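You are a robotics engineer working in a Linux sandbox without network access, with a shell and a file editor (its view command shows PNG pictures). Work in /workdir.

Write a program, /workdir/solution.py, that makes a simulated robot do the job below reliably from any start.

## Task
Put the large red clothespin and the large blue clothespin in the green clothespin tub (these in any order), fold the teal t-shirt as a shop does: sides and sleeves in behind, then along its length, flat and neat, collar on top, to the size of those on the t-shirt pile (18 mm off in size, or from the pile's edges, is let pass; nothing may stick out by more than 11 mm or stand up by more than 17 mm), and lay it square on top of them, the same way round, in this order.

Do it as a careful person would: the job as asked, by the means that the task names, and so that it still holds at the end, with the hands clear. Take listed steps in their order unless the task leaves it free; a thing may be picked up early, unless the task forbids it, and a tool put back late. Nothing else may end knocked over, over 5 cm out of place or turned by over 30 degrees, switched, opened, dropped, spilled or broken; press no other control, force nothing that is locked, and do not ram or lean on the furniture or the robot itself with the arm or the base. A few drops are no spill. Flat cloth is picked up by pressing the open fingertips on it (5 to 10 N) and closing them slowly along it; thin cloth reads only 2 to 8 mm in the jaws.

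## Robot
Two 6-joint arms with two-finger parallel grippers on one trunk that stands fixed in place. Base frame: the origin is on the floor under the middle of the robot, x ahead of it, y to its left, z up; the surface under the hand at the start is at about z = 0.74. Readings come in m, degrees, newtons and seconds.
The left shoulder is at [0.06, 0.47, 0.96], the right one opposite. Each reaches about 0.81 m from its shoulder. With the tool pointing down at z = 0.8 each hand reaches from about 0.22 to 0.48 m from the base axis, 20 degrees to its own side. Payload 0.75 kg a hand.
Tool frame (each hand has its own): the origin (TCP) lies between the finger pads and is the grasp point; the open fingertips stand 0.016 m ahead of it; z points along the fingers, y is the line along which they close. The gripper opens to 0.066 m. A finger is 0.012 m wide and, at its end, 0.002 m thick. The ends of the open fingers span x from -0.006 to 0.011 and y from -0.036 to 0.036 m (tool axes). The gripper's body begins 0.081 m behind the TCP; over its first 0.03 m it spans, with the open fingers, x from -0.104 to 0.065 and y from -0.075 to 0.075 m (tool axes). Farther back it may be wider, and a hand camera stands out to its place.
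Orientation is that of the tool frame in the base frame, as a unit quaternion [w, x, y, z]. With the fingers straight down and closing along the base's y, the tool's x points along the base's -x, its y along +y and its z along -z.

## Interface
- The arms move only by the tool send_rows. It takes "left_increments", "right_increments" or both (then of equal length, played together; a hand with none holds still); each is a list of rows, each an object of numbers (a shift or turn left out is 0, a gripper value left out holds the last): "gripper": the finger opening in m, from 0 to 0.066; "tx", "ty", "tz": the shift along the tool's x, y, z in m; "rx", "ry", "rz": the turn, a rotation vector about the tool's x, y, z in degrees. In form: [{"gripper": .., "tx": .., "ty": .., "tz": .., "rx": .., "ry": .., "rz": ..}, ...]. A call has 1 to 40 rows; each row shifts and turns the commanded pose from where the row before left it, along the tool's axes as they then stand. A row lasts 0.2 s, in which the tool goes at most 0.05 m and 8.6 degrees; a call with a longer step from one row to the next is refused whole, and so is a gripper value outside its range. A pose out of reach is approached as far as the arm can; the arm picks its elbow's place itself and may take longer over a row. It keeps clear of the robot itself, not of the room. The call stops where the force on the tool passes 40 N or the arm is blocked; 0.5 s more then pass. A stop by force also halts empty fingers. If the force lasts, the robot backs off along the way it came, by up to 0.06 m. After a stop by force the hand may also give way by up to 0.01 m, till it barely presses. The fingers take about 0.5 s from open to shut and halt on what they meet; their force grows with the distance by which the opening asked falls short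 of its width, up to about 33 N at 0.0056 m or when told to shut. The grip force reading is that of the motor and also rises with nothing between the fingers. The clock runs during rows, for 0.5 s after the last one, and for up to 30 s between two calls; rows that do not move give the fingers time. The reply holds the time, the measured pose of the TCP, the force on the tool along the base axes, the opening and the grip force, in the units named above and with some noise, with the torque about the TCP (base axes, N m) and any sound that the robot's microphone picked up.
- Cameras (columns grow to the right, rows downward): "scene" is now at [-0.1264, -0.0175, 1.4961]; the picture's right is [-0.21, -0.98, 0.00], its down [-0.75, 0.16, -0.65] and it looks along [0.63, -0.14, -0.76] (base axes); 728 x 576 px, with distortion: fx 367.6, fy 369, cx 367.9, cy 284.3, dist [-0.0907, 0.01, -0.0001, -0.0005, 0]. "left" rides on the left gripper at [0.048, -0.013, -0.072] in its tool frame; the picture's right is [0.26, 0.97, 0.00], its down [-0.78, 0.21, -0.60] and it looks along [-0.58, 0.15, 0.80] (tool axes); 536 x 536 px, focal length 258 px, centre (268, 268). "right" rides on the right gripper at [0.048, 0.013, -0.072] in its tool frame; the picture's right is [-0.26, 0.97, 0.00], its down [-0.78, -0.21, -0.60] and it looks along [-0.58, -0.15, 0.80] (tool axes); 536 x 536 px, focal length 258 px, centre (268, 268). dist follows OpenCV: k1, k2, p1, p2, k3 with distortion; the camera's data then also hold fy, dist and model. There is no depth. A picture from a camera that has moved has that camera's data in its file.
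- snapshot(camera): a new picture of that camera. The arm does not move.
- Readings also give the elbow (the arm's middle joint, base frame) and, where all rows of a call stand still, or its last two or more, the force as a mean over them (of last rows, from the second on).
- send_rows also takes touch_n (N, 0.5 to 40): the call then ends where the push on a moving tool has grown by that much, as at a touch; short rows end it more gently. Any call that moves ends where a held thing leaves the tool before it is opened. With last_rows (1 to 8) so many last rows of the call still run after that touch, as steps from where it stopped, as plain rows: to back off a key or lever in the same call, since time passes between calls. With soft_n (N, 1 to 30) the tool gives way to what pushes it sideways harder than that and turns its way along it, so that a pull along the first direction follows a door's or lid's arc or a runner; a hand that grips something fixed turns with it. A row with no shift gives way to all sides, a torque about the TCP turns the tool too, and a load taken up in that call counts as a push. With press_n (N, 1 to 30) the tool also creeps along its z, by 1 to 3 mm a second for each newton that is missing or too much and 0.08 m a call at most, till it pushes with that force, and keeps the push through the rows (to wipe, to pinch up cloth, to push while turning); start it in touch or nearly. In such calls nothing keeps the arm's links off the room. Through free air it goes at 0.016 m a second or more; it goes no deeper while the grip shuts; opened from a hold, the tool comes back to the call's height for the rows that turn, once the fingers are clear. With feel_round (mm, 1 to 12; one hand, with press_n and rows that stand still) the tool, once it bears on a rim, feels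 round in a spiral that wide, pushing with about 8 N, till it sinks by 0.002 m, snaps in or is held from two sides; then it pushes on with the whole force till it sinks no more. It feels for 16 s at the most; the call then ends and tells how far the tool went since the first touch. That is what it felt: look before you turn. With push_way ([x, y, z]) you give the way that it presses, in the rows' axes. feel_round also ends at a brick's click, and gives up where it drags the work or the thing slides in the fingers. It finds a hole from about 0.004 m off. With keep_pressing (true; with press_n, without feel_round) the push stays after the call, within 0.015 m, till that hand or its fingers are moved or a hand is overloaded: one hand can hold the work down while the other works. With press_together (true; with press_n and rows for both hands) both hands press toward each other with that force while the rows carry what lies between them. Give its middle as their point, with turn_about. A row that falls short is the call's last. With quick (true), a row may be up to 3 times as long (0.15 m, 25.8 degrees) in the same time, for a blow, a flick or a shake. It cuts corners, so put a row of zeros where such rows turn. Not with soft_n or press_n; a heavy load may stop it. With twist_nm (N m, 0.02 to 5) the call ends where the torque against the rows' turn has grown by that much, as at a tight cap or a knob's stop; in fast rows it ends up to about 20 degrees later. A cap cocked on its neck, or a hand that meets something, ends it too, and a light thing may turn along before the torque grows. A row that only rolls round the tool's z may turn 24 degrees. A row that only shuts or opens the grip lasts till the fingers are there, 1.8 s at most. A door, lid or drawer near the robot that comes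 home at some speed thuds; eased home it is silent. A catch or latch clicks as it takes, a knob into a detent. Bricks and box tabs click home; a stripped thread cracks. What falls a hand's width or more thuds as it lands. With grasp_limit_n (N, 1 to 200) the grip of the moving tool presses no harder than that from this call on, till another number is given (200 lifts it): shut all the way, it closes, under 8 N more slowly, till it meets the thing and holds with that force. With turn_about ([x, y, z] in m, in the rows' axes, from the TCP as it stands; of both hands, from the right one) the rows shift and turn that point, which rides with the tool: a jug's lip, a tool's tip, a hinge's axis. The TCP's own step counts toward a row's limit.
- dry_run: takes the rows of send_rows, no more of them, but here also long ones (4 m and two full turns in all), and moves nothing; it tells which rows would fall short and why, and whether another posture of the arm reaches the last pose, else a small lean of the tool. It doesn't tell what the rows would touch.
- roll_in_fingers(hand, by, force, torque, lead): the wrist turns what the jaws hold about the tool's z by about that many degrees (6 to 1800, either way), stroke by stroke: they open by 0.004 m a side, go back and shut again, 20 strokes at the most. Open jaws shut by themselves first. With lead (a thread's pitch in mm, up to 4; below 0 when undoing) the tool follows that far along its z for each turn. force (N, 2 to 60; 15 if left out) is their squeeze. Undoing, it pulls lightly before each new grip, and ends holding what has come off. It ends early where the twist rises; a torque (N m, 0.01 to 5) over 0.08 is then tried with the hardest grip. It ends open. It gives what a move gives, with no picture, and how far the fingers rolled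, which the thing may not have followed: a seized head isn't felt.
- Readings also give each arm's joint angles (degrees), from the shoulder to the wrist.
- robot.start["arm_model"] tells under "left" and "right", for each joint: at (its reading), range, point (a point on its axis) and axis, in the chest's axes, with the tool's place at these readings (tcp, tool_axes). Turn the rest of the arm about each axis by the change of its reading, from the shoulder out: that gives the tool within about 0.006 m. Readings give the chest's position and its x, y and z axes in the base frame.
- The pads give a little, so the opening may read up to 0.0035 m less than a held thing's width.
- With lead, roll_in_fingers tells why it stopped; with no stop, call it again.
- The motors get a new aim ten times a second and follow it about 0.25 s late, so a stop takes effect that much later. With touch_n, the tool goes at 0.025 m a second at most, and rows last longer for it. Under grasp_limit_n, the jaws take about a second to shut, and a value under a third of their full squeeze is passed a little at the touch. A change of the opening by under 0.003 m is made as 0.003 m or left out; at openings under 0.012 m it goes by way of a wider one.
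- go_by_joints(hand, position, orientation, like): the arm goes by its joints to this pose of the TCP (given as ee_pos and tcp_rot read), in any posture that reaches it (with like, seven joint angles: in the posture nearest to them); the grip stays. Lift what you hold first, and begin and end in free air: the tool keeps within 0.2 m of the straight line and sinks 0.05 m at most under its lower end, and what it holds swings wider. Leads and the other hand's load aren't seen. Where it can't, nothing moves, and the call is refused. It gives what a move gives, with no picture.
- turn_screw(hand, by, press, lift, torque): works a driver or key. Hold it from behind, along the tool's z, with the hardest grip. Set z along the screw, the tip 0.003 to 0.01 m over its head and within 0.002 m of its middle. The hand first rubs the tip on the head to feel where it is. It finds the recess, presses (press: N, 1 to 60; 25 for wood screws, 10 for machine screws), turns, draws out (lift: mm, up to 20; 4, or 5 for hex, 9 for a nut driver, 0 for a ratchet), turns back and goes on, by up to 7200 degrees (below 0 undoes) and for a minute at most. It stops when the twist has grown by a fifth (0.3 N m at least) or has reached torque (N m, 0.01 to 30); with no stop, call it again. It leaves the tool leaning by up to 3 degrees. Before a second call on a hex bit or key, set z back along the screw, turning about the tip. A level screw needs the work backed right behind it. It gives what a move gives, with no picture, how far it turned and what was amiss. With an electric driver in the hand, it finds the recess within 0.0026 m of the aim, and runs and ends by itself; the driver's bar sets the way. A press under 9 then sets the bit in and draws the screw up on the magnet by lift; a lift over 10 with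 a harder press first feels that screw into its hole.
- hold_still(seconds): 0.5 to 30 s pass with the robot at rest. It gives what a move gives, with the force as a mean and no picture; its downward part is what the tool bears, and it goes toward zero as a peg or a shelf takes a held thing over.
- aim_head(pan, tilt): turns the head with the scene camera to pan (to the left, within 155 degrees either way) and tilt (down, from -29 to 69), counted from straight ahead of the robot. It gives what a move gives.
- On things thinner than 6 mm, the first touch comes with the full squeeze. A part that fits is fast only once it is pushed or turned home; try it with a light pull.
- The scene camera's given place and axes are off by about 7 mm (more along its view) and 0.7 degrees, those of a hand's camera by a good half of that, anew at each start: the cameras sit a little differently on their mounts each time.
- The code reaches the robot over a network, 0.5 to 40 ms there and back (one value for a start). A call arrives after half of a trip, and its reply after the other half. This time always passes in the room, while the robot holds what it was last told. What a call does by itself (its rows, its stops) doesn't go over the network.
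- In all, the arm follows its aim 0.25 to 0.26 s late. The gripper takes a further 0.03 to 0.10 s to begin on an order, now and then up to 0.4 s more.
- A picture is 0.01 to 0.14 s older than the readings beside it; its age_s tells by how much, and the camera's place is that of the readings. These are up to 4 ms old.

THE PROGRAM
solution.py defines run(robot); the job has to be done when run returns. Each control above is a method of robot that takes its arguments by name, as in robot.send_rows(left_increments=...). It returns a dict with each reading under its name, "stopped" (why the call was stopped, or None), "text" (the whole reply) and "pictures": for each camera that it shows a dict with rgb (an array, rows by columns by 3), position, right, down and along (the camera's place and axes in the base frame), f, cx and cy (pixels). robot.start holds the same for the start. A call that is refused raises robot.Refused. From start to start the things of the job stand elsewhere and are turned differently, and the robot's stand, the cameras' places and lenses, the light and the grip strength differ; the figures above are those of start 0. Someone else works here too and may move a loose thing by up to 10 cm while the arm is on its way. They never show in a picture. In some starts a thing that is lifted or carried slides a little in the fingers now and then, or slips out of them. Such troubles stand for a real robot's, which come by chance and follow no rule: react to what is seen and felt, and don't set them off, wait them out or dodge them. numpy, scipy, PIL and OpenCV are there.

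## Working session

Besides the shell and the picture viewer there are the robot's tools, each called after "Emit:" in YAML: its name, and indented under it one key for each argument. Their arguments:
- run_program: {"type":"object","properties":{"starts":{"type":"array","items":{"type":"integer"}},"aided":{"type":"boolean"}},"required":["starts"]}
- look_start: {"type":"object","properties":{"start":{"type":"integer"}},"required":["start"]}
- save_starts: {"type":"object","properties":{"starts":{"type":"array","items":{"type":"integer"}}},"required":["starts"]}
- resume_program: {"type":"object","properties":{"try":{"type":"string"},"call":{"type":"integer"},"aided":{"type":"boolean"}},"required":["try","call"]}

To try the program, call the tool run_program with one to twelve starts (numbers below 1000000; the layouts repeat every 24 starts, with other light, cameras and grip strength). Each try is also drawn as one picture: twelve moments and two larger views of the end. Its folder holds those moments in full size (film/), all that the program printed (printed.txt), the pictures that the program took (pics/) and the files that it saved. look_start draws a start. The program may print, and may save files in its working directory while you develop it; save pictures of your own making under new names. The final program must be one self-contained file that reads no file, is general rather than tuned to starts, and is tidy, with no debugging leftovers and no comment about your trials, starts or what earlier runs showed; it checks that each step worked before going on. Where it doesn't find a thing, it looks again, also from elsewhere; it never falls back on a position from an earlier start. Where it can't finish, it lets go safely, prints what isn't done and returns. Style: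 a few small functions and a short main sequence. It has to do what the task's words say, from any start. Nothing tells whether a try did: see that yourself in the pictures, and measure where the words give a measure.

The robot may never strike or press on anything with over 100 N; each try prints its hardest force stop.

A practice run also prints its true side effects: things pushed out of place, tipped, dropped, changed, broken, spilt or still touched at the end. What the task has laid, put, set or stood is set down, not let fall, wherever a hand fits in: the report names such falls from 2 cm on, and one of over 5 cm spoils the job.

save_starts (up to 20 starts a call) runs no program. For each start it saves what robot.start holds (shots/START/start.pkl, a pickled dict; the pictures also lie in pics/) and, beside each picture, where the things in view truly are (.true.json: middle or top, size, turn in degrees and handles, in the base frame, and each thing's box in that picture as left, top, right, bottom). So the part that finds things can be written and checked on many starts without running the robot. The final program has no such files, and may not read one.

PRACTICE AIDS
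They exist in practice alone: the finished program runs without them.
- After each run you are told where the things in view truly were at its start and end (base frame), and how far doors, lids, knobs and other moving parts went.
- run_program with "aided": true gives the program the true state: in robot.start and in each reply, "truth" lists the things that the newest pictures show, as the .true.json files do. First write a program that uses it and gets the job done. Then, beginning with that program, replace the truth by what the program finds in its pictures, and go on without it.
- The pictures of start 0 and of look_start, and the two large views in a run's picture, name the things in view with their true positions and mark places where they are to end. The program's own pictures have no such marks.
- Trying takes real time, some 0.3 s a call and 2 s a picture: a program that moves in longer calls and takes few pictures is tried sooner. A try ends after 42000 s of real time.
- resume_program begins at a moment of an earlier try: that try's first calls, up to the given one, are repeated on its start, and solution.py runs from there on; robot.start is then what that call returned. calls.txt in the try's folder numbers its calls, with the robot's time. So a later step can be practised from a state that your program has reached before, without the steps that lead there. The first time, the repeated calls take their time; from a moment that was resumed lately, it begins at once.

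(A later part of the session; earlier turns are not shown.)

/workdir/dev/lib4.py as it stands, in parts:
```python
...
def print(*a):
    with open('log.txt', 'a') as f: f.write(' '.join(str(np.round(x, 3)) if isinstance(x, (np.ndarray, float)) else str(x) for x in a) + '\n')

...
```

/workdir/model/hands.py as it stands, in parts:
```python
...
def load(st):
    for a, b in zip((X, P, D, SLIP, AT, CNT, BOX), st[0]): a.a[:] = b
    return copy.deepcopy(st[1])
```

View /tmp/m.png

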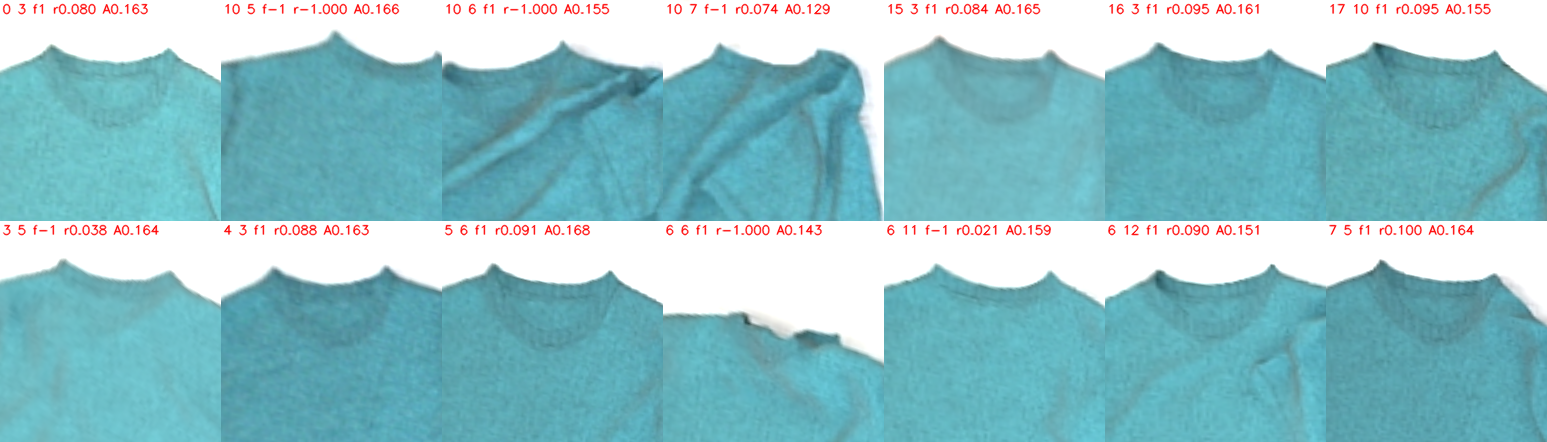

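```bash
cd /workdir && for s in 0 3 4 5 6 10 15 16 17; do echo == $s; grep -E '^(>> push_pile|<< box)' runs/023_start$s/log.txt | sed 's/, 0.0\]/]/g' | cut -c1-100; done; python3 - <<'E'
import json
for n in range(24):
    T={t['name']:t for t in json.load(open(f'shots/{n}/pics/000_scene.true.json'))['things']}
    o=[t for k,t in T.items() if 'orange' in k]
    print(n,o and {k:v for k,v in o[0].items() if k in('middle','top','turn','yaw','turn_deg')},end='; ')
E
```

```text
== 0
<< box [[0.484, -0.528]]
>> push_pile [[[0.484, -0.528]], [[0.403, -0.26], 18], 15]
<< box [[0.417, -0.276], 22.62]
>> push_pile [[[0.417, -0.276], 22.62], [[0.403, -0.26], 18], 15]
<< box [[0.415, -0.273], 22.38]
>> push_pile [[[0.415, -0.273], 22.38], [[0.403, -0.26], 18], 15]
<< box [[0.414, -0.272], 23.026]
>> push_pile [[[0.414, -0.272], 23.026], [[0.484, -0.528]], 22]
<< box [[0.459, -0.508]]
== 3
<< box [[0.417, -0.505], 12.653]
>> push_pile [[[0.417, -0.505], 12.653], [[0.403, -0.226], 18], 15]
<< box [[0.354, -0.248], 24.775]
>> push_pile [[[0.354, -0.248], 24.775], [[0.417, -0.505], 12.653], 22]
<< box [[0.444, -0.478], 13.392]
>> push_pile [[[0.444, -0.478], 13.392], [[0.417, -0.505], 12.653], 22]
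<< box [[0.444, -0.486], 8.13]
== 4
<< box [[0.415, -0.492], 7.496]
>> push_pile [[[0.415, -0.492], 7.496], [[0.403, -0.25], 18], 15]
<< box [[0.387, -0.275], 22.62]
>> push_pile [[[0.387, -0.275], 22.62], [[0.403, -0.25], 18], 15]
<< box [[0.387, -0.261], 22.932]
>> push_pile [[[0.387, -0.261], 22.932], [[0.415, -0.492], 7.496], 22]
<< box [[0.41, -0.45], -7.853]
>> push_pile [[[0.41, -0.45], -7.853], [[0.415, -0.492], 7.496], 22]
<< box [[0.413, -0.449], -2.386]
>> push_pile [[[0.413, -0.449], -2.386], [[0.415, -0.492], 7.496], 22]
<< box [[0.413, -0.45], -0.909]
== 5
<< box [[0.489, -0.483], 9.819]
>> push_pile [[[0.489, -0.483], 9.819], [[0.403, -0.252], 18], 15]
<< box [[0.413, -0.265], 22.011]
>> push_pile [[[0.413, -0.265], 22.011], [[0.403, -0.252], 18], 15]
<< box [[0.409, -0.258], 22.011]
>> push_pile [[[0.409, -0.258], 22.011], [[0.489, -0.483], 9.819], 22]
<< box [[0.473, -0.461], 2.121]
>> push_pile [[[0.473, -0.461], 2.121], [[0.489, -0.483], 9.819], 22]
<< box [[0.473, -0.462], 2.175]
>> push_pile [[[0.473, -0.462], 2.175], [[0.489, -0.483], 9.819], 22]
<< box [[0.472, -0.462], 2.203]
== 6
<< box [[0.526, -0.58], 22.62]
>> push_pile [[[0.526, -0.58], 22.62], [[0.403, -0.254], 18], 15]
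<< box [[0.411, -0.269], 19.502]
>> push_pile [[[0.411, -0.269], 19.502], [[0.403, -0.254], 18], 15]
<< box [[0.409, -0.264], 19.359]
>> push_pile [[[0.409, -0.264], 19.359], [[0.526, -0.58], 22.62], 22]
== 10
<< box [[0.375, -0.454], 18.435]
>> push_pile [[[0.375, -0.454], 18.435], [[0.403, -0.234], 18], 15]
<< box [[0.353, -0.252], 26.565]
>> push_pile [[[0.353, -0.252], 26.565], [[0.375, -0.454], 18.435], 22]
<< box [[0.384, -0.42], 19.983]
>> push_pile [[[0.384, -0.42], 19.983], [[0.375, -0.454], 18.435], 22]
<< box [[0.383, -0.423], 19.093]
>> push_pile [[[0.383, -0.423], 19.093], [[0.375, -0.454], 18.435], 22]
<< box [[0.384, -0.425], 19.058]
== 15
<< box [[0.395, -0.486], 17.103]
>> push_pile [[[0.395, -0.486], 17.103], [[0.403, -0.242], 18], 15]
<< box [[0.358, -0.267], 25.71]
>> push_pile [[[0.358, -0.267], 25.71], [[0.395, -0.486], 17.103], 22]
<< box [[0.425, -0.477], 22.805]
== 16
<< box [[0.378, -0.532], 6.17]
>> push_pile [[[0.378, -0.532], 6.17], [[0.403, -0.25], 18], 15]
<< box [[0.36, -0.271], 20.136]
>> push_pile [[[0.36, -0.271], 20.136], [[0.378, -0.532], 6.17], 22]
<< box [[0.4, -0.512], -2.121]
>> push_pile [[[0.4, -0.512], -2.121], [[0.378, -0.532], 6.17], 22]
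<< box [[0.398, -0.514], -2.726]
== 17
<< box [[0.44, -0.528]]
>> push_pile [[[0.44, -0.528]], [[0.403, -0.244], 18], 15]
<< box [[0.398, -0.259], 16.991]
>> push_pile [[[0.398, -0.259], 16.991], [[0.403, -0.244], 18], 15]
<< box [[0.399, -0.257], 17.928]
>> push_pile [[[0.399, -0.257], 17.928], [[0.44, -0.528]], 22]
<< box [[0.436, -0.497], -1.332]
>> push_pile [[[0.436, -0.497], -1.332], [[0.44, -0.528]], 22]
<< box [[0.435, -0.505], -1.364]
>> push_pile [[[0.435, -0.505], -1.364], [[0.44, -0.528]], 22]
<< box [[0.437, -0.504], -2.386]
0 []; 1 []; 2 []; 3 []; 4 []; 5 []; 6 []; 7 []; 8 []; 9 []; 10 []; 11 []; 12 []; 13 {'yaw': -119.0}; 14 {'yaw': -64.0}; 15 []; 16 []; 17 []; 18 {'yaw': -117.0}; 19 []; 20 []; 21 []; 22 []; 23 []; 
```

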